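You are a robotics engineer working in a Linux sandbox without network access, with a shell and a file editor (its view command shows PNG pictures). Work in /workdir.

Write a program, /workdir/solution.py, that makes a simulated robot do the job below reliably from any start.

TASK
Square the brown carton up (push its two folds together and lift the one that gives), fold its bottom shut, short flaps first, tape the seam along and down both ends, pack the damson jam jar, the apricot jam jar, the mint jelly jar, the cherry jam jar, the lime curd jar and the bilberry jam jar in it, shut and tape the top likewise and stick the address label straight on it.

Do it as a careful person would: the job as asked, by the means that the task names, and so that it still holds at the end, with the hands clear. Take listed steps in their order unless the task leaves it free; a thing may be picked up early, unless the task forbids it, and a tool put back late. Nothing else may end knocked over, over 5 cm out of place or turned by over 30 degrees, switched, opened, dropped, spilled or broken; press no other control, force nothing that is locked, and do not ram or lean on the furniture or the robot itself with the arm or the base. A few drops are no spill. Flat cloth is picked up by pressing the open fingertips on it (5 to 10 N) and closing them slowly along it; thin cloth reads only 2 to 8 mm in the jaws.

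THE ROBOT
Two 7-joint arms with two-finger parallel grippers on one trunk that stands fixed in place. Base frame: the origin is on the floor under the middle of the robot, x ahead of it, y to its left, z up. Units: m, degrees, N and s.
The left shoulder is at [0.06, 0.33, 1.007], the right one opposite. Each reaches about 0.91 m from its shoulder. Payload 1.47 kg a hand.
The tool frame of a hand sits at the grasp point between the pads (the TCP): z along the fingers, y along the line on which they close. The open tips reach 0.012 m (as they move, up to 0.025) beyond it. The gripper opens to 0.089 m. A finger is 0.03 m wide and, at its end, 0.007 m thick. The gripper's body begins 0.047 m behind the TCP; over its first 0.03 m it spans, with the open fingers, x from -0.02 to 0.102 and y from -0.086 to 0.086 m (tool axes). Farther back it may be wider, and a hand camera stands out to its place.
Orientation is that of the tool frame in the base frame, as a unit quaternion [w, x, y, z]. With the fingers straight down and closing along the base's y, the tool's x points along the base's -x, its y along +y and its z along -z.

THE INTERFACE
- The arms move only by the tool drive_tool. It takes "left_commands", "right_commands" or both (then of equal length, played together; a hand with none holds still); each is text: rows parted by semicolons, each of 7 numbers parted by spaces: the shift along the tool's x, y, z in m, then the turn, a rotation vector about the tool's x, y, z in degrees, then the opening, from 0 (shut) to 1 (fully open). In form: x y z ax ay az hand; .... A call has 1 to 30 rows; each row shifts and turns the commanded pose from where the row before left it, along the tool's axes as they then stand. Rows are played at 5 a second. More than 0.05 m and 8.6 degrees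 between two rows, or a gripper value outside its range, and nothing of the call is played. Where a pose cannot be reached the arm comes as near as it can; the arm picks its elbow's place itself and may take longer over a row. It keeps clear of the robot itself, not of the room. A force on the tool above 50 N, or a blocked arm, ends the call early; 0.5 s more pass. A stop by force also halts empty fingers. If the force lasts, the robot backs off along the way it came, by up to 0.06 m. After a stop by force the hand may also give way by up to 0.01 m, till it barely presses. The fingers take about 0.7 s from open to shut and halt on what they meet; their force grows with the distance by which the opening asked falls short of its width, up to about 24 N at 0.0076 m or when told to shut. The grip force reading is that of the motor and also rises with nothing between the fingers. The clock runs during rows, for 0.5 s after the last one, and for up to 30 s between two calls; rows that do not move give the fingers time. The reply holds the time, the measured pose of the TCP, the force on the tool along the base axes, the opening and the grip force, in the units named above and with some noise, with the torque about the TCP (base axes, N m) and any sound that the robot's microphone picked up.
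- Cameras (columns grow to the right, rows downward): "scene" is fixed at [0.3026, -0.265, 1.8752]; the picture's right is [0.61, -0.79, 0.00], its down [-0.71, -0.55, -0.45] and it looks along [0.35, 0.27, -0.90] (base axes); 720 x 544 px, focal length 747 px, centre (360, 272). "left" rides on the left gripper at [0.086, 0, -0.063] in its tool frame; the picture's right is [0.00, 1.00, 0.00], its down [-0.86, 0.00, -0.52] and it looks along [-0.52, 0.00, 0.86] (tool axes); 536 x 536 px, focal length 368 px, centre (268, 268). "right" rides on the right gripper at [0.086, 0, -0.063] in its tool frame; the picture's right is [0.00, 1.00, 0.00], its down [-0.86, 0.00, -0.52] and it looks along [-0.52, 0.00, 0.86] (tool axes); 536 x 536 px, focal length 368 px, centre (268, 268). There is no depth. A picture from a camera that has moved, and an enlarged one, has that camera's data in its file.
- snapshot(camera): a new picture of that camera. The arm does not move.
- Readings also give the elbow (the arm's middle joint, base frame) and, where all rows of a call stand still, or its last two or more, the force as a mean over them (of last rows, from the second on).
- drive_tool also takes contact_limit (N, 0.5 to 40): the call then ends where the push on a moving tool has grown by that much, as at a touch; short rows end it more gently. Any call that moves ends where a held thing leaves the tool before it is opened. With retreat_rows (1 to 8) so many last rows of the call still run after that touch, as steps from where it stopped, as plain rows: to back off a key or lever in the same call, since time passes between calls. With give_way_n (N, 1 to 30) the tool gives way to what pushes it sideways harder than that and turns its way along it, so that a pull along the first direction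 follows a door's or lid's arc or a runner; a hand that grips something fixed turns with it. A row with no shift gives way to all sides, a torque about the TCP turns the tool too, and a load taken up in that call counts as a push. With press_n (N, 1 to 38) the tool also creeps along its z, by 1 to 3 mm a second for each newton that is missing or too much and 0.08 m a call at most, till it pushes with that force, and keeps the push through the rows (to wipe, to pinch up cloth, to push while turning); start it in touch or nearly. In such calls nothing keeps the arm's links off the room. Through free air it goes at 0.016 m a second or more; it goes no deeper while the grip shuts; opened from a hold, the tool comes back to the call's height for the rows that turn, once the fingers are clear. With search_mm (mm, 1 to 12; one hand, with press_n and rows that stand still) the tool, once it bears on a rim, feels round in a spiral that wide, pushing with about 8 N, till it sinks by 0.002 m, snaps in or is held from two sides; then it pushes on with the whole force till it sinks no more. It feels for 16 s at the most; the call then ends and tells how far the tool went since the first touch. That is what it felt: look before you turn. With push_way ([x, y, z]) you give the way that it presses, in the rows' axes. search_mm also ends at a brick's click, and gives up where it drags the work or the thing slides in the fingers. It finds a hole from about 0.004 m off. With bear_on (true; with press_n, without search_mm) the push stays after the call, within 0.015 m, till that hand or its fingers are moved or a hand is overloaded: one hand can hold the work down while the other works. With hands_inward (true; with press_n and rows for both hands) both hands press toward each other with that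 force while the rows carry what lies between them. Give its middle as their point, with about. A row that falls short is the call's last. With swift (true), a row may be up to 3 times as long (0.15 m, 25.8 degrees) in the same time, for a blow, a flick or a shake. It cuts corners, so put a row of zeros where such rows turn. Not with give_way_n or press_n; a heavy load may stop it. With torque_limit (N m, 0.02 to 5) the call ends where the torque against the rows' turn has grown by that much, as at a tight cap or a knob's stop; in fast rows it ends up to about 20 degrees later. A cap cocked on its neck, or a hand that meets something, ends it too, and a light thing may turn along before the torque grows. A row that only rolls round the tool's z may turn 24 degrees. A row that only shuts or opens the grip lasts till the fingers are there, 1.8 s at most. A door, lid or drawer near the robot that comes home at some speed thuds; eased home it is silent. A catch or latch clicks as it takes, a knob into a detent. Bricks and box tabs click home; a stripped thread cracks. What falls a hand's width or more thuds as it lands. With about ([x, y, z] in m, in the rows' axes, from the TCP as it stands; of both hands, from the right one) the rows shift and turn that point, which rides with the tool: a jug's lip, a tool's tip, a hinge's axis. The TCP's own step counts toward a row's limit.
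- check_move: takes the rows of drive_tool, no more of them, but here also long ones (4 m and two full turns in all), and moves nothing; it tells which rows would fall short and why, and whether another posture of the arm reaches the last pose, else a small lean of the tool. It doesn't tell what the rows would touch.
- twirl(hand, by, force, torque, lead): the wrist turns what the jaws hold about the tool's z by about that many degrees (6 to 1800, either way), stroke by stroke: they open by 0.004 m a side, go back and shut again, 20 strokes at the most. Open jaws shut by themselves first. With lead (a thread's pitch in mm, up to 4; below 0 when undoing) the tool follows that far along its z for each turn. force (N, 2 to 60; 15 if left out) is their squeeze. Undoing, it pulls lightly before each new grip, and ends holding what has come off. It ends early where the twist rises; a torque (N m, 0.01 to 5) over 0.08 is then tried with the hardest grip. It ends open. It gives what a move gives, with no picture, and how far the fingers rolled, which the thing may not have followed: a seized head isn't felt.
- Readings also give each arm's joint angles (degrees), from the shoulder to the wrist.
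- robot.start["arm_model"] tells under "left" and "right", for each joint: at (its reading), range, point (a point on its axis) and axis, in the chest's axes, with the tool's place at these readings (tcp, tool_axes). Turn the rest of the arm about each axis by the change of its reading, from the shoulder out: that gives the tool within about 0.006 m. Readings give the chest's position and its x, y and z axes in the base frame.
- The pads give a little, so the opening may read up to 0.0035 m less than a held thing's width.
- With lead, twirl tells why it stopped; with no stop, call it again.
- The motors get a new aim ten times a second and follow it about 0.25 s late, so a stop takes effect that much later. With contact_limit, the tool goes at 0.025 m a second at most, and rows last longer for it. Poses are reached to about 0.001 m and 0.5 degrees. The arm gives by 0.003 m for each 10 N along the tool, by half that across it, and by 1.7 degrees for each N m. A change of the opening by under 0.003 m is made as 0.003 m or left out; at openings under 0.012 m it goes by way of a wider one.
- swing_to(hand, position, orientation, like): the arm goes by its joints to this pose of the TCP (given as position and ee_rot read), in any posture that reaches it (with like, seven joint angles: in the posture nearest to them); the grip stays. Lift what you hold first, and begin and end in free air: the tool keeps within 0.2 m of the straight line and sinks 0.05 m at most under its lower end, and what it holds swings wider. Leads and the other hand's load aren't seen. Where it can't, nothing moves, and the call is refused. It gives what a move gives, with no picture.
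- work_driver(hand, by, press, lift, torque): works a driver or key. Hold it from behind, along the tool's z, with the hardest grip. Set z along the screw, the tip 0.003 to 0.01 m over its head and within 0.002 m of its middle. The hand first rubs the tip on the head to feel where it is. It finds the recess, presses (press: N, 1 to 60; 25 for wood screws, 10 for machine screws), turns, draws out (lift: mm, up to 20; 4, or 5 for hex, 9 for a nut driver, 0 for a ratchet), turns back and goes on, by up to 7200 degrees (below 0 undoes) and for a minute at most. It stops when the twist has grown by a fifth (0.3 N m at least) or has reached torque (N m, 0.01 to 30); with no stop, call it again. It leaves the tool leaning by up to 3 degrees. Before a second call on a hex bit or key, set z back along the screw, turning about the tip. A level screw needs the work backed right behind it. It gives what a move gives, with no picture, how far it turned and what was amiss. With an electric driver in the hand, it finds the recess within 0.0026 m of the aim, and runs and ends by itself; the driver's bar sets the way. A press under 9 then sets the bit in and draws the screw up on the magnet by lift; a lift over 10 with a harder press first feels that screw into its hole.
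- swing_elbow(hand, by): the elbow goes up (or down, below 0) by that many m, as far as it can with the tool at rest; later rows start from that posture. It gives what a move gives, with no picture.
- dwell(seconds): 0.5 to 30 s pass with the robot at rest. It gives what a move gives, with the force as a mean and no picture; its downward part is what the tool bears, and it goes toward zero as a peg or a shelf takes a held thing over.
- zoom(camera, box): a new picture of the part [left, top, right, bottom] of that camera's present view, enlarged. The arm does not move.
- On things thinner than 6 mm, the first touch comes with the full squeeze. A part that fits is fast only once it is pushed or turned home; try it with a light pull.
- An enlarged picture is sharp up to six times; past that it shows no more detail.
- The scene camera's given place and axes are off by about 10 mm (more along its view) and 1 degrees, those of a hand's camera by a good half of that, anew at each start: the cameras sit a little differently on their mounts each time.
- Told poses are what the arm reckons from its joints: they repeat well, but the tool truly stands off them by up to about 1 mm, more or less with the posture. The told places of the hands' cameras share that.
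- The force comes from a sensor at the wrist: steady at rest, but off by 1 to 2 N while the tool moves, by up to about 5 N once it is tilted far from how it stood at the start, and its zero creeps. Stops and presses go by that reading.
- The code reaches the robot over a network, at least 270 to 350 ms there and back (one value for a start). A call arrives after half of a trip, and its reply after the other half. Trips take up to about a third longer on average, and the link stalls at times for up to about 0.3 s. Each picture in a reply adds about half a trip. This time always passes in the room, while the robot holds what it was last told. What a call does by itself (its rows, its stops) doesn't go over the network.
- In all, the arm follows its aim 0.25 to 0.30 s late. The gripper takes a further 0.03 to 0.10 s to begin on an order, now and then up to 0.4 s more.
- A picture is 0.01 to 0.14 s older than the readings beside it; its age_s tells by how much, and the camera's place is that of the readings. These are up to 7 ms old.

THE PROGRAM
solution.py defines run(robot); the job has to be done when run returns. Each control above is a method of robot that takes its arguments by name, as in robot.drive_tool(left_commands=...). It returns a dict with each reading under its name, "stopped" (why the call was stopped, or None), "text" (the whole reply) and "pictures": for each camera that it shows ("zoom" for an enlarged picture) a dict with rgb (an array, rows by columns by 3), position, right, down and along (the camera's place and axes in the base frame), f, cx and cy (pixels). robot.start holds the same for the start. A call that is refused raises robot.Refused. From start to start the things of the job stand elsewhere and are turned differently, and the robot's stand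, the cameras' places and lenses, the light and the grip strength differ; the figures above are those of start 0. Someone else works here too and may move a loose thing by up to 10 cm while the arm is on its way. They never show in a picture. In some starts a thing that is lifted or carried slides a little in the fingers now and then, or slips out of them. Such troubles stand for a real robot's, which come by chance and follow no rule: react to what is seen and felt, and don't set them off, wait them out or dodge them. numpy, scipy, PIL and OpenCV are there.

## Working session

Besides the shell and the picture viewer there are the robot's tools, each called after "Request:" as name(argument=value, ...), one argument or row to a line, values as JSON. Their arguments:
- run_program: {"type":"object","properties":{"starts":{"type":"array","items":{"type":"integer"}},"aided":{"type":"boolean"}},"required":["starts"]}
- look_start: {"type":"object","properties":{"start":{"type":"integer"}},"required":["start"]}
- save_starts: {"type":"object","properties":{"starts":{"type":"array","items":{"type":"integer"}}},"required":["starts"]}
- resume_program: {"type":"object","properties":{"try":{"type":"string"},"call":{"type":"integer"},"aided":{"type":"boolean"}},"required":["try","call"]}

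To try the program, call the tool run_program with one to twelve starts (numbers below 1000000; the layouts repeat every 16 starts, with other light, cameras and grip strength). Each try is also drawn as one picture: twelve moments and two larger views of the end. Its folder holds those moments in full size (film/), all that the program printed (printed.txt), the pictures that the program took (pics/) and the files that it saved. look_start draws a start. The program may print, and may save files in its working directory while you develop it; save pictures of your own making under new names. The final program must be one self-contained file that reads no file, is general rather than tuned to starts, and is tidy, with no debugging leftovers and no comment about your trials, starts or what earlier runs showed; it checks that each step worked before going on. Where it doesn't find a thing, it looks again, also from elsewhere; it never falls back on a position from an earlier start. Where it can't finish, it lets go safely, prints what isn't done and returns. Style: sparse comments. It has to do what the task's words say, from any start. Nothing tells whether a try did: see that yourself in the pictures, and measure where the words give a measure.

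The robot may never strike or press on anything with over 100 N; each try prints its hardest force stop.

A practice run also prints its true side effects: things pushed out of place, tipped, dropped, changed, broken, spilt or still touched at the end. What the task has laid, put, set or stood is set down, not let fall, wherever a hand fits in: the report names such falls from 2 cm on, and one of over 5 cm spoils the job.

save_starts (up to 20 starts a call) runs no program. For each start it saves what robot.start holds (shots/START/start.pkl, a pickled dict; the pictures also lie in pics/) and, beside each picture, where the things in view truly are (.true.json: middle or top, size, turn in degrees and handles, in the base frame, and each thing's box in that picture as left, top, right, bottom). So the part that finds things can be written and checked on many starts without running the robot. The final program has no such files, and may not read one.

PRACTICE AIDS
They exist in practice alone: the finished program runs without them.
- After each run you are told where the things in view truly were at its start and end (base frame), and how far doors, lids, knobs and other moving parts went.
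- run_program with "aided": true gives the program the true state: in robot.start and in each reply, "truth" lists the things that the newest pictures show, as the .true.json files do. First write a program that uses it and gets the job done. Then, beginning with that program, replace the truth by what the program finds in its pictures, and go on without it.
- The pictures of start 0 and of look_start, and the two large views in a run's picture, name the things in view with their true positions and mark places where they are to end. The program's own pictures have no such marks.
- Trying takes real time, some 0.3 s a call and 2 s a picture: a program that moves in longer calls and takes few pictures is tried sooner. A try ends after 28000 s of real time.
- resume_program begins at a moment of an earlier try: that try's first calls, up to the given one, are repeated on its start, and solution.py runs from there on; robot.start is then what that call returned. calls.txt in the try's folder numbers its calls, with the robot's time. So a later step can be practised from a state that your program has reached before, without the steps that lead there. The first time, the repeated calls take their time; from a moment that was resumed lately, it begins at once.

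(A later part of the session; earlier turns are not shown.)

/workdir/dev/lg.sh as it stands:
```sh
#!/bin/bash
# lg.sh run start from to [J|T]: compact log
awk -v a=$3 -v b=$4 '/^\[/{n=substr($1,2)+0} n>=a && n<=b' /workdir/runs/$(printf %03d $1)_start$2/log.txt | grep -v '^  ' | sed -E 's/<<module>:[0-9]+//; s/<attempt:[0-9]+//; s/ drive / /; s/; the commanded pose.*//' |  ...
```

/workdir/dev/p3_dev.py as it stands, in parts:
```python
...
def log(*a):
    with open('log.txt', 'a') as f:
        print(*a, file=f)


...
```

Request:
run_program(
  starts=[108,109,110,111,112,113,114,115],
  aided=true,
)

```text
start 108: the program ran to its end; ended at 957 s after 378 calls; force stops 0; side effects: none; picture: runs/056_start108/film.png
truly, at the start (base frame, m): brown carton middle [0.665, 0.073, 0.742], turned -89.0 degrees; damson jam jar middle [0.608, 0.275, 0.772], turned -130.0 degrees; brown carton inside top [0.621, 0.073, 0.828], turned -89.0 degrees; apricot jam jar middle [0.443, 0.223, 0.772], turned 60.0 degrees; mint jelly jar middle [0.73, 0.318, 0.772], turned -174.0 degrees; cherry jam jar middle [0.529, -0.245, 0.772], turned 107.0 degrees; lime curd jar middle [0.609, -0.259, 0.772], turned -66.0 degrees; bilberry jam jar middle [0.759, -0.239, 0.772], turned 138.0 degrees; address label middle [0.56, 0.422, 0.816], turned -74.0 degrees; brown carton left bottom flap middle [0.575, 0.107, 0.749], turned to 0.0 degrees (shut 90.0, open 0.0); brown carton front bottom flap middle [0.571, 0.072, 0.742], turned to 0.0 degrees (shut 90.0, open 0.0); label feeder middle [0.585, 0.429, 0.777], turned -74.0 degrees; brown carton left wall middle [0.665, 0.108, 0.749], turned to 2.0 degrees (shut 90.0, open 0.0); brown carton back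 bottom flap middle [0.573, -0.098, 0.752], turned to 0.0 degrees (shut 90.0, open 0.0); brown carton left top flap middle [0.755, 0.109, 0.749], turned to 0.0 degrees (shut 90.0, open 0.0)
truly, at the end (base frame, m): brown carton middle [0.532, -0.073, 0.792], turned 165.0 degrees; address label middle [0.552, 0.054, 0.845], turned -105.0 degrees; label feeder middle [0.585, 0.429, 0.777], turned -74.0 degrees; brown carton right top flap middle [0.48, 0.03, 0.839], turned to 89.9 degrees (shut 90.0, open 0.0); brown carton back top flap middle [0.569, 0.052, 0.843], turned to 90.1 degrees (shut 90.0, open 0.0); brown carton front top flap middle [0.543, -0.031, 0.843], turned to 90.2 degrees (shut 90.0, open 0.0); red tape gun middle [0.629, -0.385, 0.769], turned 0.0 degrees; brown carton back wall middle [0.58, 0.094, 0.792], turned to 88.9 degrees (shut 90.0, open 0.0); brown carton right wall middle [0.438, 0.042, 0.792], turned to 91.1 degrees (shut 90.0, open 0.0)
truly, parts that move: brown carton left bottom flap turns from 90 (shut) to 0 (open) degrees: 0 at the start, 0 to 95.9 on the way, 89.7 at the end; brown carton front bottom flap turns from 90 (shut) to 0 (open) degrees: 0 at the start, -32.7 to 90.3 on the way, 90 at the end; brown carton left wall turns from 90 (shut) to 0 (open) degrees: 2 at the start, 2 to 109.4 on the way, 91.1 at the end; brown carton back bottom flap turns from 90 (shut) to 0 (open) degrees: 0 at the start, -32.8 to 90.3 on the way, 90 at the end; brown carton left top flap turns from 90 (shut) to 0 (open) degrees: 0 at the start, -0.8 to 96.3 on the way, 89.9 at the end; brown carton right bottom flap turns from 90 (shut) to 0 (open) degrees: -0 at the start, -0 to 96.3 on the way, 89.7 at the end; brown carton back wall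 turns from 90 (shut) to 0 (open) degrees: 178 at the start, 45.2 to 178 on the way, 88.9 at the end; brown carton right wall turns from 90 (shut) to 0 (open) degrees: 2 at the start, 2 to 134.8 on the way, 91.1 at the end
done 956.2

start 109: the program ran to its end; ended at 968 s after 379 calls; force stops 0; side effects: none; picture: runs/056_start109/film.png
truly, at the start (base frame, m): brown carton middle [0.57, 0.071, 0.742], turned -103.0 degrees; damson jam jar middle [0.462, 0.268, 0.772], turned -76.0 degrees; brown carton inside top [0.527, 0.081, 0.828], turned -103.0 degrees; apricot jam jar middle [0.466, 0.367, 0.772], turned 3.0 degrees; mint jelly jar middle [0.599, 0.276, 0.772], turned 33.0 degrees; cherry jam jar middle [0.434, -0.227, 0.772], turned -77.0 degrees; lime curd jar middle [0.552, -0.25, 0.772], turned -89.0 degrees; bilberry jam jar middle [0.695, -0.234, 0.772], turned -123.0 degrees; address label middle [0.654, 0.401, 0.816], turned -65.0 degrees; brown carton back bottom flap middle [0.44, -0.073, 0.752], turned to 0.0 degrees (shut 90.0, open 0.0); brown carton back wall middle [0.532, -0.094, 0.752], turned to 178.0 degrees (shut 90.0, open 0.0); brown carton left bottom flap middle [0.491, 0.126, 0.749], turned to 0.0 degrees (shut 90.0, open 0.0); brown carton front bottom flap middle [0.479, 0.093, 0.742], turned to 0.0 degrees (shut 90.0, open 0.0); brown carton left wall middle [0.578, 0.105, 0.749], turned to 2.0 degrees (shut 90.0, open 0.0); brown carton back top flap middle [0.623, -0.116, 0.752], turned to 0.0 degrees (shut 90.0, open 0.0)
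truly, at the end (base frame, m): brown carton middle [0.532, -0.073, 0.792], turned 164.0 degrees; address label middle [0.551, 0.051, 0.845], turned -105.0 degrees; red tape gun middle [0.59, -0.385, 0.769], turned -1.0 degrees; brown carton right top flap middle [0.481, 0.03, 0.839], turned to 89.8 degrees (shut 90.0, open 0.0); brown carton back top flap middle [0.572, 0.051, 0.843], turned to 90.1 degrees (shut 90.0, open 0.0); brown carton front top flap middle [0.543, -0.031, 0.843], turned to 90.1 degrees (shut 90.0, open 0.0); brown carton right wall middle [0.44, 0.043, 0.792], turned to 91.6 degrees (shut 90.0, open 0.0); brown carton back wall middle [0.583, 0.093, 0.792], turned to 88.4 degrees (shut 90.0, open 0.0); label feeder middle [0.678, 0.412, 0.777], turned -65.0 degrees
truly, parts that move: brown carton back bottom flap turns from 90 (shut) to 0 (open) degrees: 0 at the start, -33.6 to 90.3 on the way, 90 at the end; brown carton back wall turns from 90 (shut) to 0 (open) degrees: 178 at the start, 45.2 to 178 on the way, 88.4 at the end; brown carton left bottom flap turns from 90 (shut) to 0 (open) degrees: 0 at the start, 0 to 94.5 on the way, 89.7 at the end; brown carton front bottom flap turns from 90 (shut) to 0 (open) degrees: 0 at the start, -33.2 to 90.3 on the way, 90 at the end; brown carton left wall turns from 90 (shut) to 0 (open) degrees: 2 at the start, 2 to 108.6 on the way, 91.6 at the end; brown carton back top flap turns from 90 (shut) to 0 (open) degrees: 0 at the start, -33.5 to 90.3 on the way, 90.1 at the end; brown carton front top flap turns from 90 (shut) to 0 (open) degrees: 0 at the start, -33.1 to 90.3 on the way, 90.1 at the end; brown carton left top flap turns from 90 (shut) to 0 (open) degrees: 0 at the start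, 0 to 95.9 on the way, 89.8 at the end
done 967.1

start 110: the program ran to its end; ended at 1024 s after 408 calls; force stops 0; side effects: none; picture: runs/056_start110/film.png
truly, at the start (base frame, m): brown carton middle [0.655, 0.035, 0.742], turned -90.0 degrees; damson jam jar middle [0.528, 0.241, 0.772], turned 87.0 degrees; brown carton inside top [0.61, 0.035, 0.828], turned -90.0 degrees; apricot jam jar middle [0.599, 0.222, 0.772], turned -2.0 degrees; mint jelly jar middle [0.785, 0.188, 0.772], turned 79.0 degrees; cherry jam jar middle [0.505, -0.293, 0.772], turned -119.0 degrees; lime curd jar middle [0.726, -0.298, 0.772], turned 7.0 degrees; bilberry jam jar middle [0.837, -0.241, 0.772], turned -175.0 degrees; address label middle [0.68, 0.335, 0.816], turned -90.0 degrees; brown carton left bottom flap middle [0.565, 0.07, 0.749], turned to 0.0 degrees (shut 90.0, open 0.0); brown carton back bottom flap middle [0.561, -0.135, 0.752], turned to 0.0 degrees (shut 90.0, open 0.0); brown carton front bottom flap middle [0.561, 0.035, 0.742], turned to 0.0 degrees (shut 90.0, open 0.0); brown carton right bottom flap middle [0.565, -0.17, 0.745], turned to -0.0 degrees (shut 90.0, open 0.0); brown carton left wall middle [0.655, 0.07, 0.749], turned to 2.0 degrees (shut 90.0, open 0.0); label feeder middle [0.706, 0.335, 0.777], turned -90.0 degrees; brown carton back wall middle [0.655, -0.135, 0.752], turned to 178.0 degrees (shut 90.0, open 0.0)
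truly, at the end (base frame, m): brown carton middle [0.575, -0.072, 0.792], turned 165.0 degrees; address label middle [0.592, 0.056, 0.845], turned -106.0 degrees; brown carton right top flap middle [0.523, 0.03, 0.839], turned to 89.8 degrees (shut 90.0, open 0.0); brown carton back top flap middle [0.613, 0.053, 0.843], turned to 90.1 degrees (shut 90.0, open 0.0); brown carton right wall middle [0.482, 0.043, 0.792], turned to 91.6 degrees (shut 90.0, open 0.0); brown carton front top flap middle [0.586, -0.03, 0.843], turned to 90.1 degrees (shut 90.0, open 0.0); label feeder middle [0.706, 0.335, 0.777], turned -90.0 degrees
truly, parts that move: brown carton left bottom flap turns from 90 (shut) to 0 (open) degrees: 0 at the start, 0 to 95 on the way, 89.7 at the end; brown carton back bottom flap turns from 90 (shut) to 0 (open) degrees: 0 at the start, -32.7 to 90.3 on the way, 90 at the end; brown carton front bottom flap turns from 90 (shut) to 0 (open) degrees: 0 at the start, -33.2 to 90.3 on the way, 90 at the end; brown carton right bottom flap turns from 90 (shut) to 0 (open) degrees: -0 at the start, -0 to 96.4 on the way, 89.7 at the end; brown carton left wall turns from 90 (shut) to 0 (open) degrees: 2 at the start, 2 to 108.9 on the way, 91.6 at the end; brown carton back wall turns from 90 (shut) to 0 (open) degrees: 178 at the start, 45.4 to 178 on the way, 88.4 at the end; brown carton back top flap turns from 90 (shut) to 0 (open) degrees: 0 at the start, -33.2 to 90.3 on the way, 90.1 at the end; brown carton right wall turns from 90 (shut) to 0 (open) degrees: 2 at the start, 2 to 134.6 on the way, 91.6 at the end
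At 563 s: the left hand missed its grip.
done 1023.0

start 111: the program ran to its end; ended at 1329 s after 529 calls; force stops 0; side effects: none; picture: runs/056_start111/film.png
truly, at the start (base frame, m): brown carton middle [0.552, -0.015, 0.742], turned -77.0 degrees; damson jam jar middle [0.462, 0.17, 0.772], turned 173.0 degrees; brown carton inside top [0.508, -0.025, 0.828], turned -77.0 degrees; apricot jam jar middle [0.43, 0.307, 0.772], turned -110.0 degrees; mint jelly jar middle [0.575, 0.191, 0.772], turned 106.0 degrees; cherry jam jar middle [0.477, -0.378, 0.772], turned -1.0 degrees; lime curd jar middle [0.599, -0.358, 0.772], turned -30.0 degrees; bilberry jam jar middle [0.761, -0.145, 0.772], turned -76.0 degrees; address label middle [0.701, 0.287, 0.816], turned -127.0 degrees; brown carton back bottom flap middle [0.499, -0.202, 0.752], turned to 0.0 degrees (shut 90.0, open 0.0); brown carton back wall middle [0.59, -0.181, 0.752], turned to 178.0 degrees (shut 90.0, open 0.0); brown carton left wall middle [0.544, 0.019, 0.749], turned to 2.0 degrees (shut 90.0, open 0.0); brown carton front bottom flap middle [0.46, -0.036, 0.742], turned to 0.0 degrees (shut 90.0, open 0.0); brown carton left bottom flap middle [0.456, -0.001, 0.749], turned to 0.0 degrees (shut 90.0, open 0.0); label feeder middle [0.722, 0.271, 0.777], turned -127.0 degrees; brown carton left top flap middle [0.631, 0.039, 0.749], turned to 0.0 degrees (shut 90.0, open 0.0)
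truly, at the end (base frame, m): brown carton middle [0.533, -0.072, 0.792], turned 165.0 degrees; address label middle [0.551, 0.056, 0.845], turned -104.0 degrees; brown carton right top flap middle [0.482, 0.03, 0.839], turned to 89.8 degrees (shut 90.0, open 0.0); brown carton back top flap middle [0.572, 0.052, 0.843], turned to 90.1 degrees (shut 90.0, open 0.0); red tape gun middle [0.579, -0.486, 0.769], turned 0.0 degrees; brown carton front top flap middle [0.544, -0.031, 0.843], turned to 90.1 degrees (shut 90.0, open 0.0); brown carton back wall middle [0.583, 0.094, 0.792], turned to 88.2 degrees (shut 90.0, open 0.0); brown carton right wall middle [0.44, 0.042, 0.792], turned to 91.8 degrees (shut 90.0, open 0.0)
truly, parts that move: brown carton back bottom flap turns from 90 (shut) to 0 (open) degrees: 0 at the start, -32.9 to 90.3 on the way, 90 at the end; brown carton back wall turns from 90 (shut) to 0 (open) degrees: 178 at the start, 45.3 to 178 on the way, 88.2 at the end; brown carton left wall turns from 90 (shut) to 0 (open) degrees: 2 at the start, 2 to 109.8 on the way, 91.8 at the end; brown carton front bottom flap turns from 90 (shut) to 0 (open) degrees: 0 at the start, -33 to 90.3 on the way, 90 at the end; brown carton left bottom flap turns from 90 (shut) to 0 (open) degrees: 0 at the start, -0.1 to 94.9 on the way, 89.7 at the end; brown carton left top flap turns from 90 (shut) to 0 (open) degrees: 0 at the start, -0.1 to 96.4 on the way, 89.8 at the end; brown carton back top flap turns from 90 (shut) to 0 (open) degrees: 0 at the start, -33.3 to 90.3 on the way, 90.1 at the end; brown carton front top flap turns from 90 (shut) to 0 (open) degrees: 0 at the start, -32.5 to 90.3 on the way, 90.1 at the end
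At 66 s: the right hand missed its grip.
At 349 s: a hand did not reach its goal.
At 481 s: the tape gun has slid in the fingers.
At 823 s: a thing slipped out of the right hand.
At 980 s: a thing slipped out of the right hand.
done 1328.2

start 112: the program ran to its end; ended at 1191 s after 471 calls; force stops 0; side effects: none; picture: runs/056_start112/film.png
truly, at the start (base frame, m): damson jam jar middle [0.541, 0.4, 0.772], turned -57.0 degrees; brown carton inside top [0.614, 0.098, 0.828], turned -103.0 degrees; apricot jam jar middle [0.628, 0.281, 0.772], turned 77.0 degrees; mint jelly jar middle [0.796, 0.273, 0.772], turned -26.0 degrees; cherry jam jar middle [0.567, -0.23, 0.772], turned -108.0 degrees; lime curd jar middle [0.673, -0.253, 0.772], turned -77.0 degrees; bilberry jam jar middle [0.878, -0.228, 0.772], turned 134.0 degrees; address label middle [0.658, 0.421, 0.816], turned -83.0 degrees; brown carton right bottom flap middle [0.525, -0.092, 0.745], turned to -0.0 degrees (shut 90.0, open 0.0); brown carton back bottom flap middle [0.529, -0.057, 0.752], turned to 0.0 degrees (shut 90.0, open 0.0); brown carton back wall middle [0.621, -0.078, 0.752], turned to 178.0 degrees (shut 90.0, open 0.0); brown carton left bottom flap middle [0.578, 0.142, 0.749], turned to 0.0 degrees (shut 90.0, open 0.0); brown carton front bottom flap middle [0.566, 0.108, 0.742], turned to 0.0 degrees (shut 90.0, open 0.0); brown carton back top flap middle [0.712, -0.098, 0.752], turned to 0.0 degrees (shut 90.0, open 0.0); brown carton left wall middle [0.666, 0.122, 0.749], turned to 2.0 degrees (shut 90.0, open 0.0); label feeder middle [0.684, 0.424, 0.777], turned -83.0 degrees
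truly, at the end (base frame, m): brown carton middle [0.575, -0.072, 0.792], turned 166.0 degrees; address label middle [0.592, 0.055, 0.845], turned -105.0 degrees; brown carton right top flap middle [0.522, 0.03, 0.839], turned to 89.8 degrees (shut 90.0, open 0.0); brown carton back top flap middle [0.612, 0.053, 0.843], turned to 90.1 degrees (shut 90.0, open 0.0); brown carton right wall middle [0.481, 0.042, 0.792], turned to 91.7 degrees (shut 90.0, open 0.0); brown carton front top flap middle [0.585, -0.03, 0.843], turned to 90.1 degrees (shut 90.0, open 0.0); label feeder middle [0.684, 0.424, 0.777], turned -83.0 degrees
truly, parts that move: brown carton right bottom flap turns from 90 (shut) to 0 (open) degrees: -0 at the start, -0 to 96.3 on the way, 89.7 at the end; brown carton back bottom flap turns from 90 (shut) to 0 (open) degrees: 0 at the start, -33.4 to 90.3 on the way, 90 at the end; brown carton back wall turns from 90 (shut) to 0 (open) degrees: 178 at the start, 45.4 to 178 on the way, 88.3 at the end; brown carton left bottom flap turns from 90 (shut) to 0 (open) degrees: 0 at the start, 0 to 95.7 on the way, 89.7 at the end; brown carton front bottom flap turns from 90 (shut) to 0 (open) degrees: 0 at the start, -33.7 to 90.3 on the way, 90 at the end; brown carton back top flap turns from 90 (shut) to 0 (open) degrees: 0 at the start, -33.1 to 90.3 on the way, 90.1 at the end; brown carton left wall turns from 90 (shut) to 0 (open) degrees: 2 at the start, 2 to 108.6 on the way, 91.7 at the end; brown carton left top flap turns from 90 (shut) to 0 (open) degrees: 0 at the start, -1.4 to 96.1 on the way, 89.8 at the end
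At 577 s: a thing slipped out of the left hand.
At 644 s: a thing slipped out of the left hand.
At 744 s: a thing slipped out of the left hand.
done 1190.5

start 113: the program ran to its end; ended at 1088 s after 451 calls; force stops 0; side effects: none; picture: runs/056_start113/film.png
truly, at the start (base frame, m): brown carton middle [0.505, 0.085, 0.742], turned -90.0 degrees; damson jam jar middle [0.394, 0.266, 0.772], turned 67.0 degrees; brown carton inside top [0.46, 0.085, 0.828], turned -90.0 degrees; apricot jam jar middle [0.384, 0.352, 0.772], turned -103.0 degrees; mint jelly jar middle [0.735, 0.234, 0.772], turned -107.0 degrees; cherry jam jar middle [0.406, -0.235, 0.772], turned -34.0 degrees; lime curd jar middle [0.529, -0.245, 0.772], turned -70.0 degrees; bilberry jam jar middle [0.682, -0.224, 0.772], turned -173.0 degrees; address label middle [0.532, 0.303, 0.816], turned -107.0 degrees; brown carton left bottom flap middle [0.415, 0.12, 0.749], turned to 0.0 degrees (shut 90.0, open 0.0); label feeder middle [0.557, 0.296, 0.777], turned -107.0 degrees; brown carton left wall middle [0.505, 0.12, 0.749], turned to 2.0 degrees (shut 90.0, open 0.0); brown carton front bottom flap middle [0.411, 0.085, 0.742], turned to 0.0 degrees (shut 90.0, open 0.0); brown carton back bottom flap middle [0.411, -0.085, 0.752], turned to 0.0 degrees (shut 90.0, open 0.0); brown carton left top flap middle [0.595, 0.12, 0.749], turned to 0.0 degrees (shut 90.0, open 0.0); brown carton back wall middle [0.505, -0.085, 0.752], turned to 178.0 degrees (shut 90.0, open 0.0)
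truly, at the end (base frame, m): brown carton middle [0.527, -0.073, 0.792], turned 164.0 degrees; address label middle [0.549, 0.056, 0.845], turned -107.0 degrees; label feeder middle [0.557, 0.296, 0.777], turned -107.0 degrees; red tape gun middle [0.531, -0.382, 0.769], turned -2.0 degrees; brown carton right top flap middle [0.477, 0.031, 0.839], turned to 89.8 degrees (shut 90.0, open 0.0); brown carton back top flap middle [0.567, 0.051, 0.843], turned to 90.1 degrees (shut 90.0, open 0.0); brown carton front top flap middle [0.539, -0.031, 0.843], turned to 90.1 degrees (shut 90.0, open 0.0); brown carton back wall middle [0.579, 0.093, 0.792], turned to 88.6 degrees (shut 90.0, open 0.0); brown carton right wall middle [0.436, 0.044, 0.792], turned to 91.4 degrees (shut 90.0, open 0.0)
truly, parts that move: brown carton left bottom flap turns from 90 (shut) to 0 (open) degrees: 0 at the start, 0 to 96 on the way, 89.7 at the end; brown carton left wall turns from 90 (shut) to 0 (open) degrees: 2 at the start, 2 to 109.7 on the way, 91.4 at the end; brown carton front bottom flap turns from 90 (shut) to 0 (open) degrees: 0 at the start, -33.8 to 90.3 on the way, 90 at the end; brown carton back bottom flap turns from 90 (shut) to 0 (open) degrees: 0 at the start, -33.5 to 90.3 on the way, 90 at the end; brown carton left top flap turns from 90 (shut) to 0 (open) degrees: 0 at the start, -0.7 to 95.2 on the way, 89.8 at the end; brown carton back wall turns from 90 (shut) to 0 (open) degrees: 178 at the start, 45.7 to 178 on the way, 88.6 at the end; brown carton back top flap turns from 90 (shut) to 0 (open) degrees: 0 at the start, -33 to 90.3 on the way, 90.1 at the end; brown carton front top flap turns from 90 (shut) to 0 (open) degrees: 0 at the start,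 -33.1 to 90.3 on the way, 90.1 at the end
done 1087.0

start 114: the program ran to its end; ended at 1046 s after 411 calls; force stops 0; side effects: none; picture: runs/056_start114/film.png
truly, at the start (base frame, m): brown carton middle [0.58, -0.019, 0.742], turned -83.0 degrees; damson jam jar middle [0.491, 0.198, 0.772], turned -54.0 degrees; brown carton inside top [0.536, -0.025, 0.828], turned -83.0 degrees; apricot jam jar middle [0.718, 0.158, 0.772], turned 100.0 degrees; mint jelly jar middle [0.503, 0.285, 0.772], turned 71.0 degrees; cherry jam jar middle [0.586, -0.365, 0.772], turned -97.0 degrees; lime curd jar middle [0.785, -0.027, 0.772], turned -151.0 degrees; bilberry jam jar middle [0.778, -0.318, 0.772], turned -6.0 degrees; address label middle [0.683, 0.281, 0.816], turned -61.0 degrees; brown carton left bottom flap middle [0.487, 0.005, 0.749], turned to 0.0 degrees (shut 90.0, open 0.0); brown carton back bottom flap middle [0.507, -0.199, 0.752], turned to 0.0 degrees (shut 90.0, open 0.0); brown carton left wall middle [0.576, 0.015, 0.749], turned to 2.0 degrees (shut 90.0, open 0.0); brown carton front bottom flap middle [0.487, -0.03, 0.742], turned to 0.0 degrees (shut 90.0, open 0.0); brown carton back wall middle [0.6, -0.188, 0.752], turned to 178.0 degrees (shut 90.0, open 0.0); brown carton left top flap middle [0.665, 0.026, 0.749], turned to 0.0 degrees (shut 90.0, open 0.0); label feeder middle [0.706, 0.293, 0.777], turned -61.0 degrees
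truly, at the end (base frame, m): brown carton middle [0.527, -0.074, 0.792], turned 165.0 degrees; address label middle [0.544, 0.054, 0.845], turned -105.0 degrees; brown carton right top flap middle [0.475, 0.029, 0.839], turned to 89.8 degrees (shut 90.0, open 0.0); brown carton back top flap middle [0.565, 0.051, 0.843], turned to 90.1 degrees (shut 90.0, open 0.0); brown carton front top flap middle [0.538, -0.032, 0.843], turned to 90.1 degrees (shut 90.0, open 0.0); brown carton back wall middle [0.576, 0.093, 0.792], turned to 88.4 degrees (shut 90.0, open 0.0); brown carton right wall middle [0.434, 0.041, 0.792], turned to 91.6 degrees (shut 90.0, open 0.0); red tape gun middle [0.629, -0.485, 0.769], turned 0.0 degrees
truly, parts that move: brown carton left bottom flap turns from 90 (shut) to 0 (open) degrees: 0 at the start, -0.1 to 96.4 on the way, 89.7 at the end; brown carton back bottom flap turns from 90 (shut) to 0 (open) degrees: 0 at the start, -33 to 90.3 on the way, 90 at the end; brown carton left wall turns from 90 (shut) to 0 (open) degrees: 2 at the start, 2 to 107.8 on the way, 91.6 at the end; brown carton front bottom flap turns from 90 (shut) to 0 (open) degrees: 0 at the start, -33.6 to 90.3 on the way, 90 at the end; brown carton back wall turns from 90 (shut) to 0 (open) degrees: 178 at the start, 45 to 178 on the way, 88.4 at the end; brown carton left top flap turns from 90 (shut) to 0 (open) degrees: 0 at the start, -0.3 to 96.8 on the way, 89.8 at the end; brown carton back top flap turns from 90 (shut) to 0 (open) degrees: 0 at the start, -32.6 to 90.3 on the way, 90.1 at the end; brown carton right bottom flap turns from 90 (shut) to 0 (open) degrees: -0 at the start, -0 to 96.1 on the way, 89.7 at the end
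At 641 s: a thing slipped out of the right hand.
done 1044.9

start 115: the program ran to its end; ended at 923 s after 370 calls; force stops 0; side effects: none; picture: runs/056_start115/film.png
truly, at the start (base frame, m): brown carton middle [0.555, -0.065, 0.742], turned -90.0 degrees; damson jam jar middle [0.733, 0.048, 0.772], turned -86.0 degrees; brown carton inside top [0.51, -0.065, 0.828], turned -90.0 degrees; apricot jam jar middle [0.571, 0.103, 0.772], turned 75.0 degrees; mint jelly jar middle [0.493, 0.134, 0.772], turned 113.0 degrees; cherry jam jar middle [0.45, -0.416, 0.772], turned -138.0 degrees; lime curd jar middle [0.56, -0.412, 0.772], turned -71.0 degrees; bilberry jam jar middle [0.691, -0.43, 0.772], turned 1.0 degrees; address label middle [0.58, 0.235, 0.816], turned -90.0 degrees; brown carton back bottom flap middle [0.461, -0.235, 0.752], turned to 0.0 degrees (shut 90.0, open 0.0); brown carton back wall middle [0.555, -0.235, 0.752], turned to 178.0 degrees (shut 90.0, open 0.0); brown carton front bottom flap middle [0.461, -0.065, 0.742], turned to 0.0 degrees (shut 90.0, open 0.0); brown carton left bottom flap middle [0.465, -0.03, 0.749], turned to 0.0 degrees (shut 90.0, open 0.0); brown carton left wall middle [0.555, -0.03, 0.749], turned to 2.0 degrees (shut 90.0, open 0.0); label feeder middle [0.606, 0.235, 0.777], turned -90.0 degrees; brown carton back top flap middle [0.649, -0.235, 0.752], turned to 0.0 degrees (shut 90.0, open 0.0)
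truly, at the end (base frame, m): brown carton middle [0.531, -0.072, 0.792], turned 165.0 degrees; address label middle [0.553, 0.054, 0.845], turned -106.0 degrees; brown carton front top flap middle [0.542, -0.03, 0.843], turned to 90.1 degrees (shut 90.0, open 0.0); brown carton right top flap middle [0.48, 0.031, 0.839], turned to 89.8 degrees (shut 90.0, open 0.0); brown carton back top flap middle [0.57, 0.053, 0.843], turned to 90.1 degrees (shut 90.0, open 0.0); brown carton left top flap middle [0.633, -0.008, 0.839], turned to 89.8 degrees (shut 90.0, open 0.0); label feeder middle [0.606, 0.235, 0.777], turned -90.0 degrees; brown carton back wall middle [0.582, 0.094, 0.792], turned to 88.2 degrees (shut 90.0, open 0.0); brown carton right wall middle [0.439, 0.044, 0.792], turned to 91.8 degrees (shut 90.0, open 0.0)
truly, parts that move: brown carton back bottom flap turns from 90 (shut) to 0 (open) degrees: 0 at the start, -33.2 to 90.3 on the way, 90 at the end; brown carton back wall turns from 90 (shut) to 0 (open) degrees: 178 at the start, 45 to 178 on the way, 88.2 at the end; brown carton front bottom flap turns from 90 (shut) to 0 (open) degrees: 0 at the start, -33.6 to 90.3 on the way, 90 at the end; brown carton left bottom flap turns from 90 (shut) to 0 (open) degrees: 0 at the start, 0 to 94.7 on the way, 89.7 at the end; brown carton left wall turns from 90 (shut) to 0 (open) degrees: 2 at the start, 2 to 109.7 on the way, 91.8 at the end; brown carton back top flap turns from 90 (shut) to 0 (open) degrees: 0 at the start, -33.1 to 90.3 on the way, 90.1 at the end; brown carton front top flap turns from 90 (shut) to 0 (open) degrees: 0 at the start, -33.2 to 90.3 on the way, 90.1 at the end; brown carton right wall turns from 90 (shut) to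 0 (open) degrees: 2 at the start, 2 to 92.1 on the way, 91.8 at the end
At 902 s: a hand did not reach its goal.
At 908 s: a hand did not reach its goal.
At 913 s: a hand did not reach its goal.
At 916 s: a hand did not reach its goal.
At 919 s: a hand did not reach its goal.
At 922 s: a hand did not reach its goal.
FAILED step 20 stick the label on Snag('it did not work out in 6 attempts') call 369
```

```bash
cd /workdir/dev; ./lg.sh 56 115 348 372 J | cut -c1-420; echo; grep -n "SNAG" ../runs/056_start111/log.txt; grep -B4 "did not reach" ../runs/056_start111/log.txt | cut -c1-600;  grep -B3 "did not reach" ../runs/056_start115/log.txt | cut -c1-700 | head -12; tail -5 ../runs/056_start115/calls.txt | cut -c1-300
```

```text
[348 t=872] lay_label:1517<stick_label:1542 | L 0.521 0.228 0.839 F(1.6 -1.2 1.4) o=0.3 J(-73 -62 107 156 4 -19 155) 
[349 t=878] lay_label:1518<stick_label:1542 | L 0.451 0.228 1.009 F(0.7 -1.4 -1.3) o=0.3 J(-30 -18 78 143 112 -42 25) 
[350 t=881] travel:1126<lay_label:1521 | L 0.535 0.050 0.960 F(0.6 -1.4 -1.1) o=0.3 J(-78 -37 124 114 120 -28 16) 
[351 t=886] lay_label:1522<stick_label:1542 | L 0.495 0.062 0.870 F(0.7 -1.6 -1.2) o=0.3 J(-65 -57 118 125 124 -14 35) 
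[352 t=890] travel:1126<lay_label:1523 | R 0.585 -0.062 0.911 F(0.0 -1.3 -0.2) o=0.0 J(11 18 13 108 17 42 27) 
[353 t=892] press_label:1490<lay_label:1524 | R 0.585 0.038 0.877 F(0.4 -1.3 -0.1) o=0.0 J(21 29 13 99 12 38 38) 
[354 t=894] press_label:1491<lay_label:1524 | R 0.586 0.038 0.870 F(0.3 -1.4 0.9) o=0.0 J(21 30 13 99 12 37 38) TOUCH
[355 t=895] press_label:1493<lay_label:1524 | R 0.586 0.038 0.870 F(-0.6 -1.9 3.1) o=0.0 J(21 30 13 99 12 37 38) 
[356 t=897] lay_label:1525<stick_label:1542 | L 0.495 0.062 0.871 F(0.6 -2.5 0.2) o=11.5 J(-65 -57 118 125 124 -14 35) 
[357 t=899] lay_label:1527<stick_label:1542 | L 0.470 0.069 0.887 F(0.5 -1.6 -1.2) o=12.0 J(-59 -53 116 129 124 -17 34) 
[358 t=902] lay_label:1528<stick_label:1542 | L 0.478 0.238 0.983 F(0.4 -0.6 0.2) o=12.0 J(-160 -11 175 99 176 -60 -74) left hand out of reach, approached as far as the arm can: row 8 (row 8: joint 3, 5 at its end (1 is at the shoulder); short by 0.015 m and 4
SNAG ('a hand did not reach its goal',) go 209
[359 t=904] let_go:1558 | L 0.477 0.238 0.983 F(0.3 -0.8 0.1) o=24.9 J(-160 -11 174 99 176 -60 -74) | R 0.586 0.038 0.869 F(-0.6 -1.4 3.4) o=13.2 J(20 30 13 99 12 37 38) 
[360 t=906] let_go:1559 | L 0.469 0.237 1.101 F(0.6 -0.8 -0.1) o=24.9 J(-156 -11 170 80 176 -78 -76) | R 0.582 0.025 0.985 F(0.3 -1.0 -0.3) o=12.9 J(19 20 13 93 12 52 40) 
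[361 t=908] rest:263<let_go:1562 | L 0.463 0.245 1.104 F(0.4 -0.7 0.2) o=36.1 J(-157 -10 171 81 176 -80 -84) | R 0.555 -0.033 1.085 F(0.2 -1.1 0.1) o=26.0 J(16 10 12 89 11 69 37) left hand out of reach, approached as far as the arm can: row 5 (row 5: joint 3, 
SNAG ('a hand did not reach its goal',) go 209
[362 t=911] let_go:1558 | L 0.463 0.245 1.104 F(0.4 -0.7 0.1) o=50.1 J(-157 -10 171 81 176 -80 -84) | R 0.555 -0.033 1.085 F(0.2 -1.2 0.0) o=38.9 J(16 10 12 89 11 69 37) 
[363 t=913] let_go:1559 | L 0.455 0.242 1.183 F(0.4 -0.8 0.2) o=50.1 J(-158 -15 172 61 176 -95 -85) | R 0.552 -0.045 1.183 F(0.4 -0.9 -0.2) o=38.9 J(16 13 11 69 10 87 40) left hand out of reach, approached as far as the arm can: row 5 (row 5: joint 3, 5, 6 at 
SNAG ('a hand did not reach its goal',) go 209
[364 t=915] let_go:1558 | L 0.455 0.242 1.183 F(0.3 -0.6 0.2) o=62.7 J(-158 -15 172 61 176 -95 -85) | R 0.552 -0.045 1.183 F(0.5 -1.0 -0.3) o=52.1 J(16 13 11 69 10 87 40) 
[365 t=916] let_go:1559 | L 0.453 0.242 1.185 F(0.3 -0.6 0.2) o=62.7 J(-158 -14 172 61 176 -94 -85) | R 0.550 -0.051 1.202 F(-0.2 -0.9 -0.5) o=52.1 J(15 14 11 64 10 90 40) left hand out of reach, approached as far as the arm can: row 1 (row 1: joint 3, 5, 6 at
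SNAG ('a hand did not reach its goal',) go 209
[366 t=918] let_go:1558 | L 0.454 0.242 1.185 F(0.3 -0.6 0.0) o=75.9 J(-158 -14 172 61 176 -94 -85) | R 0.550 -0.050 1.202 F(0.2 -0.9 -0.3) o=66.1 J(15 14 11 64 10 90 40) 
[367 t=919] let_go:1559 | L 0.453 0.242 1.186 F(0.4 -0.6 0.2) o=75.9 J(-158 -14 172 61 176 -95 -85) | R 0.549 -0.056 1.221 F(-0.1 -0.6 0.1) o=66.1 J(15 13 11 63 10 91 40) left hand out of reach, approached as far as the arm can: row 1 (row 1: joint 3, 5, 6 at 
SNAG ('a hand did not reach its goal',) go 209
[368 t=921] let_go:1558 | L 0.453 0.242 1.186 F(0.4 -0.5 -0.1) o=88.8 J(-158 -14 172 61 176 -95 -85) | R 0.549 -0.056 1.221 F(0.2 -0.9 -0.4) o=79.2 J(15 13 11 63 10 91 40) 
[369 t=922] let_go:1559 | L 0.452 0.243 1.187 F(0.5 -0.6 -0.1) o=88.8 J(-158 -14 172 61 176 -95 -85) | R 0.547 -0.062 1.240 F(0.5 -1.3 -0.2) o=78.7 J(14 12 11 62 11 91 40) left hand out of reach, approached as far as the arm can: row 1 (row 1: joint 3, 5, 6 at
SNAG ('a hand did not reach its goal',) go 209
SNAG ('it did not work out in 6 attempts',) attempt 1575
Traceback (most recent call last):
<run_path>.Snag: it did not work out in 6 attempts

[370 t=922] snaps <module>:74<_run_code:88 scene Bt=90 Bw=88 Ft=90 Lt=90 Rt=90 Rw=92 tilt 90

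35:SNAG ('the right hand missed its grip',) grip 253
164:SNAG ('a hand did not reach its goal',) go 209
219:SNAG ('the tape gun has slid in the fingers',) check_seat 1446
389:SNAG ('a thing slipped out of the right hand',) check_holds 222
462:SNAG ('a thing slipped out of the right hand',) check_holds 222
[141 t=338] snaps look_at_carton:974<find_carton:979 right Bb=-33 Bw=92 Fb=-33 Ft=1 Lb=-0 Lt=-0 Lw=88 Rb=0 in [0.551, 0.01, 0.921] yaw -14.0 tilt 90
CARTON spread 141 2 height 0.876 expected 0.555 0.010 -15.000 true 0.551 0.010 -14.000 err 2.4 -2.8 -1.2
=== STEP 6 fold the bottom shut  after call 141
[142 t=349] drive fold:1384<bend:1351 | L 0.665 0.004 1.035 F(0.1 0.2 -0.3) T(-0.04 0.02 0.02) o=88.7 J(-20 34 57 88 -16 43 -76) | R 0.366 0.048 1.044 F(-0.5 -1.1 0.7) T(0.05 0.00 0.12) o=0.0 J(158 69 -106 135 35 36 36) right hand out of reach, approached as far as the arm can: row 13 (row 13: the arm would meet the robot's body; short by 0.023 m and 0.0 degrees)
SNAG ('a hand did not reach its goal',) go 209
[356 t=897] drive lay_label:1525<stick_label:1542 | L 0.495 0.062 0.871 F(0.6 -2.5 0.2) T(0.19 -0.05 0.19) o=11.5 J(-65 -57 118 125 124 -14 35) 
[357 t=899] drive lay_label:1527<stick_label:1542 | L 0.470 0.069 0.887 F(0.5 -1.6 -1.2) T(0.22 -0.06 0.19) o=12.0 J(-59 -53 116 129 124 -17 34) 
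[358 t=902] drive lay_label:1528<stick_label:1542 | L 0.478 0.238 0.983 F(0.4 -0.6 0.2) T(0.09 0.07 0.01) o=12.0 J(-160 -11 175 99 176 -60 -74) left hand out of reach, approached as far as the arm can: row 8 (row 8: joint 3, 5 at its end (1 is at the shoulder); short by 0.015 m and 4.0 degrees)
SNAG ('a hand did not reach its goal',) go 209
[359 t=904] drive let_go:1558<attempt:1569 | L 0.477 0.238 0.983 F(0.3 -0.8 0.1) T(0.12 0.06 0.02) o=24.9 J(-160 -11 174 99 176 -60 -74) | R 0.586 0.038 0.869 F(-0.6 -1.4 3.4) T(0.15 0.04 0.06) o=13.2 J(20 30 13 99 12 37 38) 
[360 t=906] drive let_go:1559<attempt:1569 | L 0.469 0.237 1.101 F(0.6 -0.8 -0.1) T(0.12 0.08 0.03) o=24.9 J(-156 -11 170 80 176 -78 -76) | R 0.582 0.025 0.985 F(0.3 -1.0 -0.3) T(0.13 0.02 0.05) o=12.9 J(19 20 13 93 12 52 40) 
[361 t=908] drive rest:263<let_go:1562 | L 0.463 0.245 1.104 F(0.4 -0.7 0.2) T(0.12 0.08 0.02) o=36.1 J(-157 -10 171 81 176 -80 -84) | R 0.555 -0.033 1.085 F(0.2 -1.1 0.1) T(0.13 0.02 0.05) o=26.0 J(16 10 12 89 11 69 37) left hand out of reach, approached as far as the arm can: row 5 (row 5: joint 3, 5 at its end (1 is at the shoulder); short by 0.008 m and 8.0 degrees)
SNAG ('a hand did not reach its goal',) go 209
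[362 t=911] drive let_go:1558<attempt:1569 | L 0.463 0.245 1.104 F(0.4 -0.7 0.1) T(0.11 0.07 0.01) o=50.1 J(-157 -10 171 81 176 -80 -84) | R 0.555 -0.033 1.085 F(0.2 -1.2 0.0) T(0.15 0.02 0.05) o=38.9 J(16 10 12 89 11 69 37) 
[363 t=913] drive let_go:1559<attempt:1569 | L 0.455 0.242 1.183 F(0.4 -0.8 0.2) T(0.12 0.08 0.02) o=50.1 J(-158 -15 172 61 176 -95 -85) | R 0.552 -0.045 1.183 F(0.4 -0.9 -0.2) T(0.11 0.05 0.05) o=38.9 J(16 13 11 69 10 87 40) left hand out of reach, approached as far as the arm can: row 5 (row 5: joint 3, 5, 6 at its end (1 is at the shoulder); short by 0.019 m and 0.0 degrees)
SNAG ('a hand did not reach its goal',) go 209
[364 t=915] drive let_go:1558<attempt:1569 | L 0.455 0.242 1.183 F(0.3 -0.6 0.2) T(0.10 0.06 0.02) o=62.7 J(-158 -15 172 61 176 -95 -85) | R 0.552 -0.045 1.183 F(0.5 -1.0 -0.3) T(0.13 0.07 0.07) o=52.1 J(16 13 11 69 10 87 40) 
366 917.9 s drive_tool
367 919.1 s drive_tool
368 921.0 s drive_tool
369 922.0 s drive_tool
370 922.4 s snapshot
```

View /workdir/runs/056_start115/film.png

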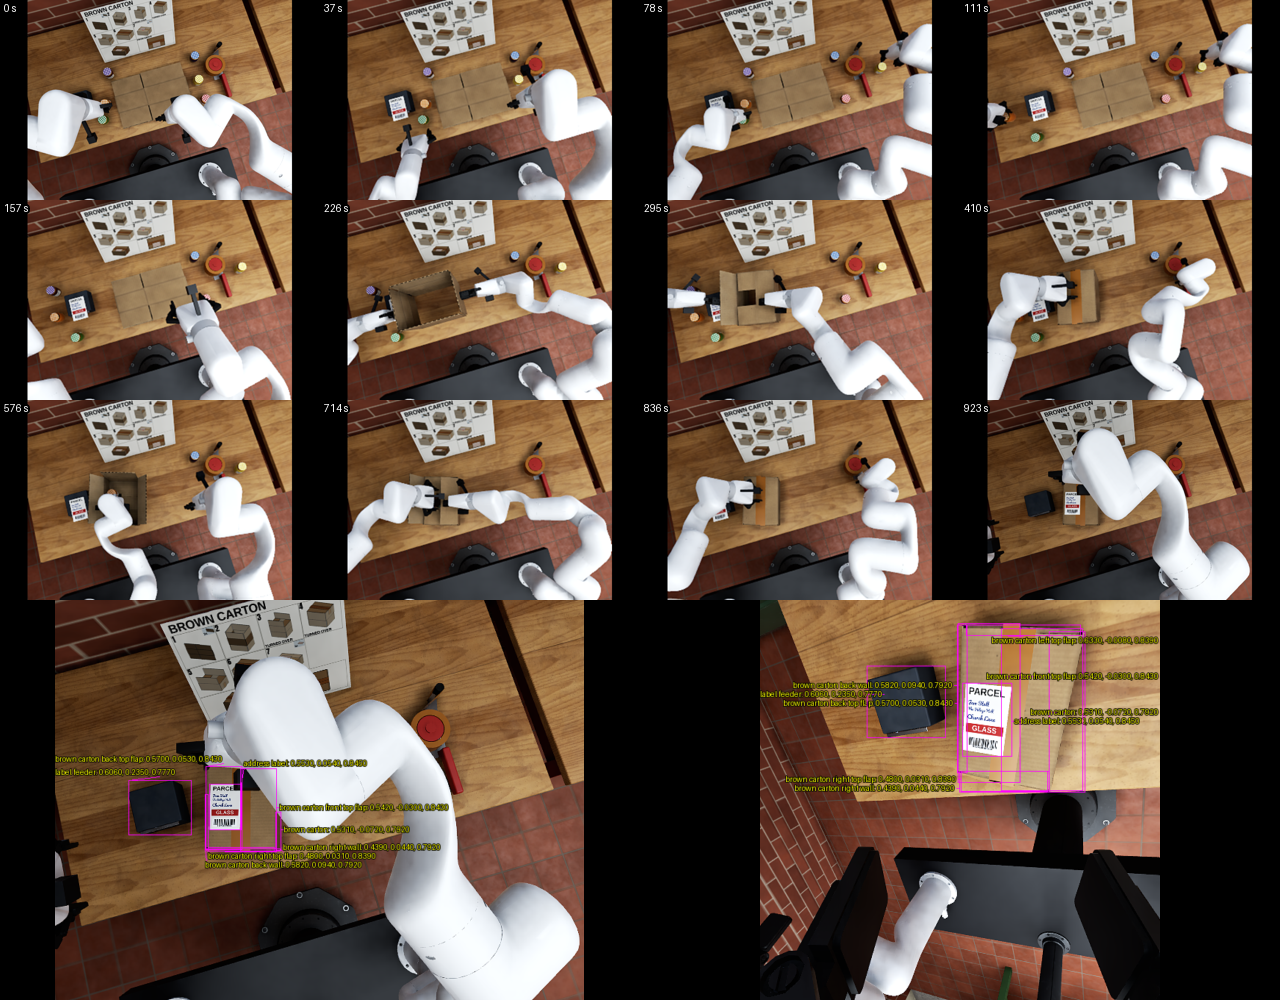

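```bash
cd /workdir/dev; cat > jl.py <<'EOF'
import re, glob, sys, collections, numpy as np
W = collections.defaultdict(list)
for pat in sys.argv[1:]:
  for f in sorted(glob.glob('/workdir/runs/%s_*/log.txt' % pat)):
    step = None; run = f.split('/')[3][:3] + '/' + f.split('start')[1].split('/')[0]
    M = collections.defaultdict(lambda: np.zeros(7))
    for l in open(f):
        if l.startswith('=== STEP'): step = int(l.split()[2])
        m = re.match(r'\[\d+ t=\d+\] \w+ (\w+):\d+(?:<(\w+))?', l)
        for h, j in re.findall(r'\| ([LR]) .*?J\(([^)]*)\)', l):
            who = m[1] if m[1] not in ('travel', 'grip', 'release', 'set_down', 'put', 'roll', 'rest', 'look_down') else m[1] + '<' + (m[2] or '')
            M[who, h] = np.maximum(M[who, h], abs(np.array(j.split(), float)))
    for k, v in M.items(): W[k].append((run, v))
for k, L in W.items():
    bad = [(r, v) for r, v in L if v[[0, 2, 4, 6]].max() > 150 or v[1] > 100]
    if bad: print(k, '%d/%d' % (len(bad), len(L)), '; '.join('%s %s' % (r, ' '.join('J%d=%d' % (i + 1, v[i]) for i in (0, 1, 2, 4, 6) if v[i] > (100 if i == 1 else 150))) for r, v in bad[:5]))
EOF
python3 jl.py 052 056; ./lg.sh 56 111 112 146 J | grep -v "snaps\|CARTON\|VISION" | sed -E 's/ F\([^)]*\) o=[0-9.]*//g' | cut -c1-190
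```

```text
('let_go', 'L') 1/11 056/115 J1=160 J3=174 J5=176
('let_go', 'R') 1/11 056/111 J1=160
('rest<let_go', 'L') 1/11 056/115 J1=157 J3=171 J5=176
('stand_up', 'L') 1/16 052/106 J1=154
('fold', 'L') 15/16 052/100 J1=152; 052/101 J1=165; 052/102 J1=166; 052/103 J1=167; 052/104 J1=166
('fold', 'R') 1/16 056/111 J1=158
('rest<tape', 'L') 5/16 052/103 J3=151; 052/104 J3=151; 056/108 J3=151; 056/110 J3=151; 056/113 J3=151
('rest<tape', 'R') 2/16 056/110 J5=171 J7=172; 056/112 J5=174 J7=174
('roll<bear', 'R') 16/16 052/100 J5=153; 052/101 J5=157; 052/102 J5=166; 052/103 J5=160; 052/104 J5=157
('roll<tape', 'R') 3/16 052/102 J5=152; 056/109 J5=151; 056/113 J5=154
('descend', 'R') 16/16 052/100 J5=153; 052/101 J5=157; 052/102 J5=167; 052/103 J5=160; 052/104 J5=158
('roll<descend', 'R') 15/16 052/100 J5=151; 052/101 J5=155; 052/102 J5=164; 052/103 J5=157; 052/104 J5=156
('travel<lay_label', 'L') 5/15 052/103 J7=155; 056/108 J7=166; 056/111 J5=170; 056/112 J5=175; 056/115 J7=164
('lay_label', 'L') 7/15 052/100 J5=167; 052/103 J7=157; 052/107 J5=163; 056/108 J7=164; 056/111 J5=160
('rest<seen_label', 'L') 5/14 052/100 J5=175 J7=175; 052/104 J5=154 J7=153; 052/107 J5=154 J7=153; 056/112 J5=175 J7=175; 056/114 J5=154 J7=154
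('press_label', 'L') 1/4 056/108 J7=164
[112 t=255] square:1317 | L 0.543 0.043 0.769 J(-6 34 34 120 16 19 -78) | R 0.571 -0.280 0.926 J(79 90 -106 105 61 89 56) 
[113 t=258] square:1317 | L 0.558 -0.005 0.769 J(-28 60 57 114 25 16 -107) | R 0.555 -0.250 0.926 J(82 96 -107 101 55 93 65) 
[114 t=262] square:1322 | L 0.555 0.149 0.969 J(-66 32 77 118 29 50 -101) | R 0.554 -0.226 0.914 J(83 96 -106 98 55 94 69) 
[115 t=263] square:1324 | R 0.554 -0.184 0.890 J(84 97 -105 93 57 97 74) 
[116 t=266] square:1325 | R 0.555 -0.164 0.872 J(84 97 -103 91 57 97 78) TOUCH
[117 t=272] square:1326 | R 0.554 -0.349 1.003 J(75 88 -112 104 50 88 53) 
=== STEP 2 square the carton up find_carton after call 117
[118 t=278] look_at_carton:973<find_carton:979 | L 0.451 0.051 1.027 J(-66 75 116 151 64 -30 -120) | R 0.450 -0.368 1.026 J(92 12 -136 138 72 98 -134) 
=== STEP 3 fold the bottom shut stand_up after call 120
[121 t=285] stand_up:1336 | L 0.554 0.013 0.838 J(-37 53 63 118 42 24 -119) | R 0.560 -0.328 0.838 J(122 -45 -136 106 31 67 -128) 
[122 t=288] stand_up:1337 | L 0.556 -0.006 0.839 J(-34 54 63 116 42 22 -118) | R 0.561 -0.311 0.838 J(122 -44 -135 108 32 64 -128) 
[123 t=290] stand_up:1339 | L 0.557 -0.006 0.952 J(-46 54 76 118 47 28 -118) | R 0.561 -0.309 0.952 J(114 -40 -128 106 41 78 -124) 
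[124 t=294] stand_up:1340 | L 0.532 0.177 0.947 J(-65 45 61 121 56 67 -46) | R 0.532 -0.120 0.946 J(131 -36 -129 121 70 70 -52) 
[125 t=295] stand_up:1342 | L 0.532 0.178 0.887 J(-60 53 55 119 52 64 -50) | R 0.531 -0.118 0.887 J(135 -45 -134 119 67 67 -57) 
[126 t=297] stand_up:1343 | L 0.532 0.177 0.876 J(-59 54 54 118 52 64 -51) | R 0.532 -0.119 0.875 J(135 -47 -134 119 66 66 -58) 
[127 t=299] stand_up:1344 | L 0.530 0.197 0.876 J(-61 54 53 118 50 67 -50) | R 0.530 -0.137 0.876 J(134 -47 -136 119 65 69 -58) 
[128 t=301] stand_up:1345 | L 0.530 0.236 1.076 J(-79 30 69 116 60 83 -33) | R 0.530 -0.178 1.077 J(117 -18 -124 119 73 87 -38) 
=== STEP 4 fold the bottom shut find_carton after call 128
[129 t=305] look_at_carton:973<find_carton:979 | L 0.425 0.238 1.075 J(-149 48 140 156 56 46 -104) | R 0.425 -0.181 1.075 J(121 51 -142 156 98 100 -113) 
=== STEP 5 fold the bottom shut  after call 131
[132 t=316] spread_flaps:1367<bend:1351 | L 0.619 0.029 1.073 J(-135 -26 144 75 46 79 -86) | R 0.444 0.028 1.074 J(99 66 -116 90 72 114 92) 
[133 t=318] spread_flaps:1368<bend:1351 | L 0.619 0.029 1.013 J(-133 -27 143 84 48 72 -91) | R 0.444 0.028 1.015 J(102 71 -113 99 76 109 89) 
[134 t=320] spread_flaps:1370<bend:1351 | L 0.618 0.029 1.012 J(-133 -27 143 84 48 72 -91) | R 0.444 0.028 1.014 J(102 71 -113 99 76 109 89) 
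[135 t=325] spread_flaps:1371<bend:1351 | L 0.579 0.094 1.026 J(-97 3 124 120 -14 32 21) | R 0.532 -0.075 1.025 J(79 58 -98 80 61 110 8) 
[136 t=326] spread_flaps:1373<bend:1351 | L 0.577 0.094 1.013 J(-97 2 123 122 -13 30 20) | R 0.532 -0.075 1.014 J(79 58 -98 82 61 109 8) 
[137 t=332] spread_flaps:1374<bend:1351 | L 0.591 0.142 0.997 J(-97 -3 107 123 62 40 -38) | R 0.519 -0.124 0.998 J(89 47 -103 115 78 98 -16) 
[138 t=334] spread_flaps:1375<bend:1351 | L 0.599 0.175 1.046 J(-101 6 109 119 46 43 -27) | R 0.511 -0.157 1.047 J(88 44 -109 112 73 104 -15) 
[139 t=338] look_at_carton:973<find_carton:979 | L 0.451 0.218 1.075 J(-120 65 121 156 20 24 -78) | R 0.450 -0.201 1.075 J(110 47 -136 151 99 104 -116) 
=== STEP 6 fold the bottom shut  after call 141
[142 t=349] fold:1384<bend:1351 | L 0.665 0.004 1.035 J(-20 34 57 88 -16 43 -76) | R 0.366 0.048 1.044 J(158 69 -106 135 35 36 36) right hand out of reach, approached as far as the arm can: 
SNAG ('a hand did not reach its goal',) go 209
[143 t=351] let_go:1558 | L 0.665 0.002 1.034 J(-20 34 57 88 -16 43 -76) | R 0.367 0.048 1.044 J(158 69 -106 136 35 36 36) 
[144 t=354] let_go:1559 | L 0.654 0.021 1.148 J(-21 29 61 75 -12 60 -77) | R 0.334 0.047 1.147 J(160 69 -120 126 28 51 34) 
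[145 t=358] rest:263<let_go:1562 | L 0.420 0.329 1.121 J(-58 -33 41 112 21 93 -21) | R 0.420 -0.331 1.121 J(139 26 -150 113 13 90 -14) 
[146 t=360] swing rest:268<let_go:1562 | L 0.420 0.330 1.120 J(-0 -22 0 113 0 88 0) 
```

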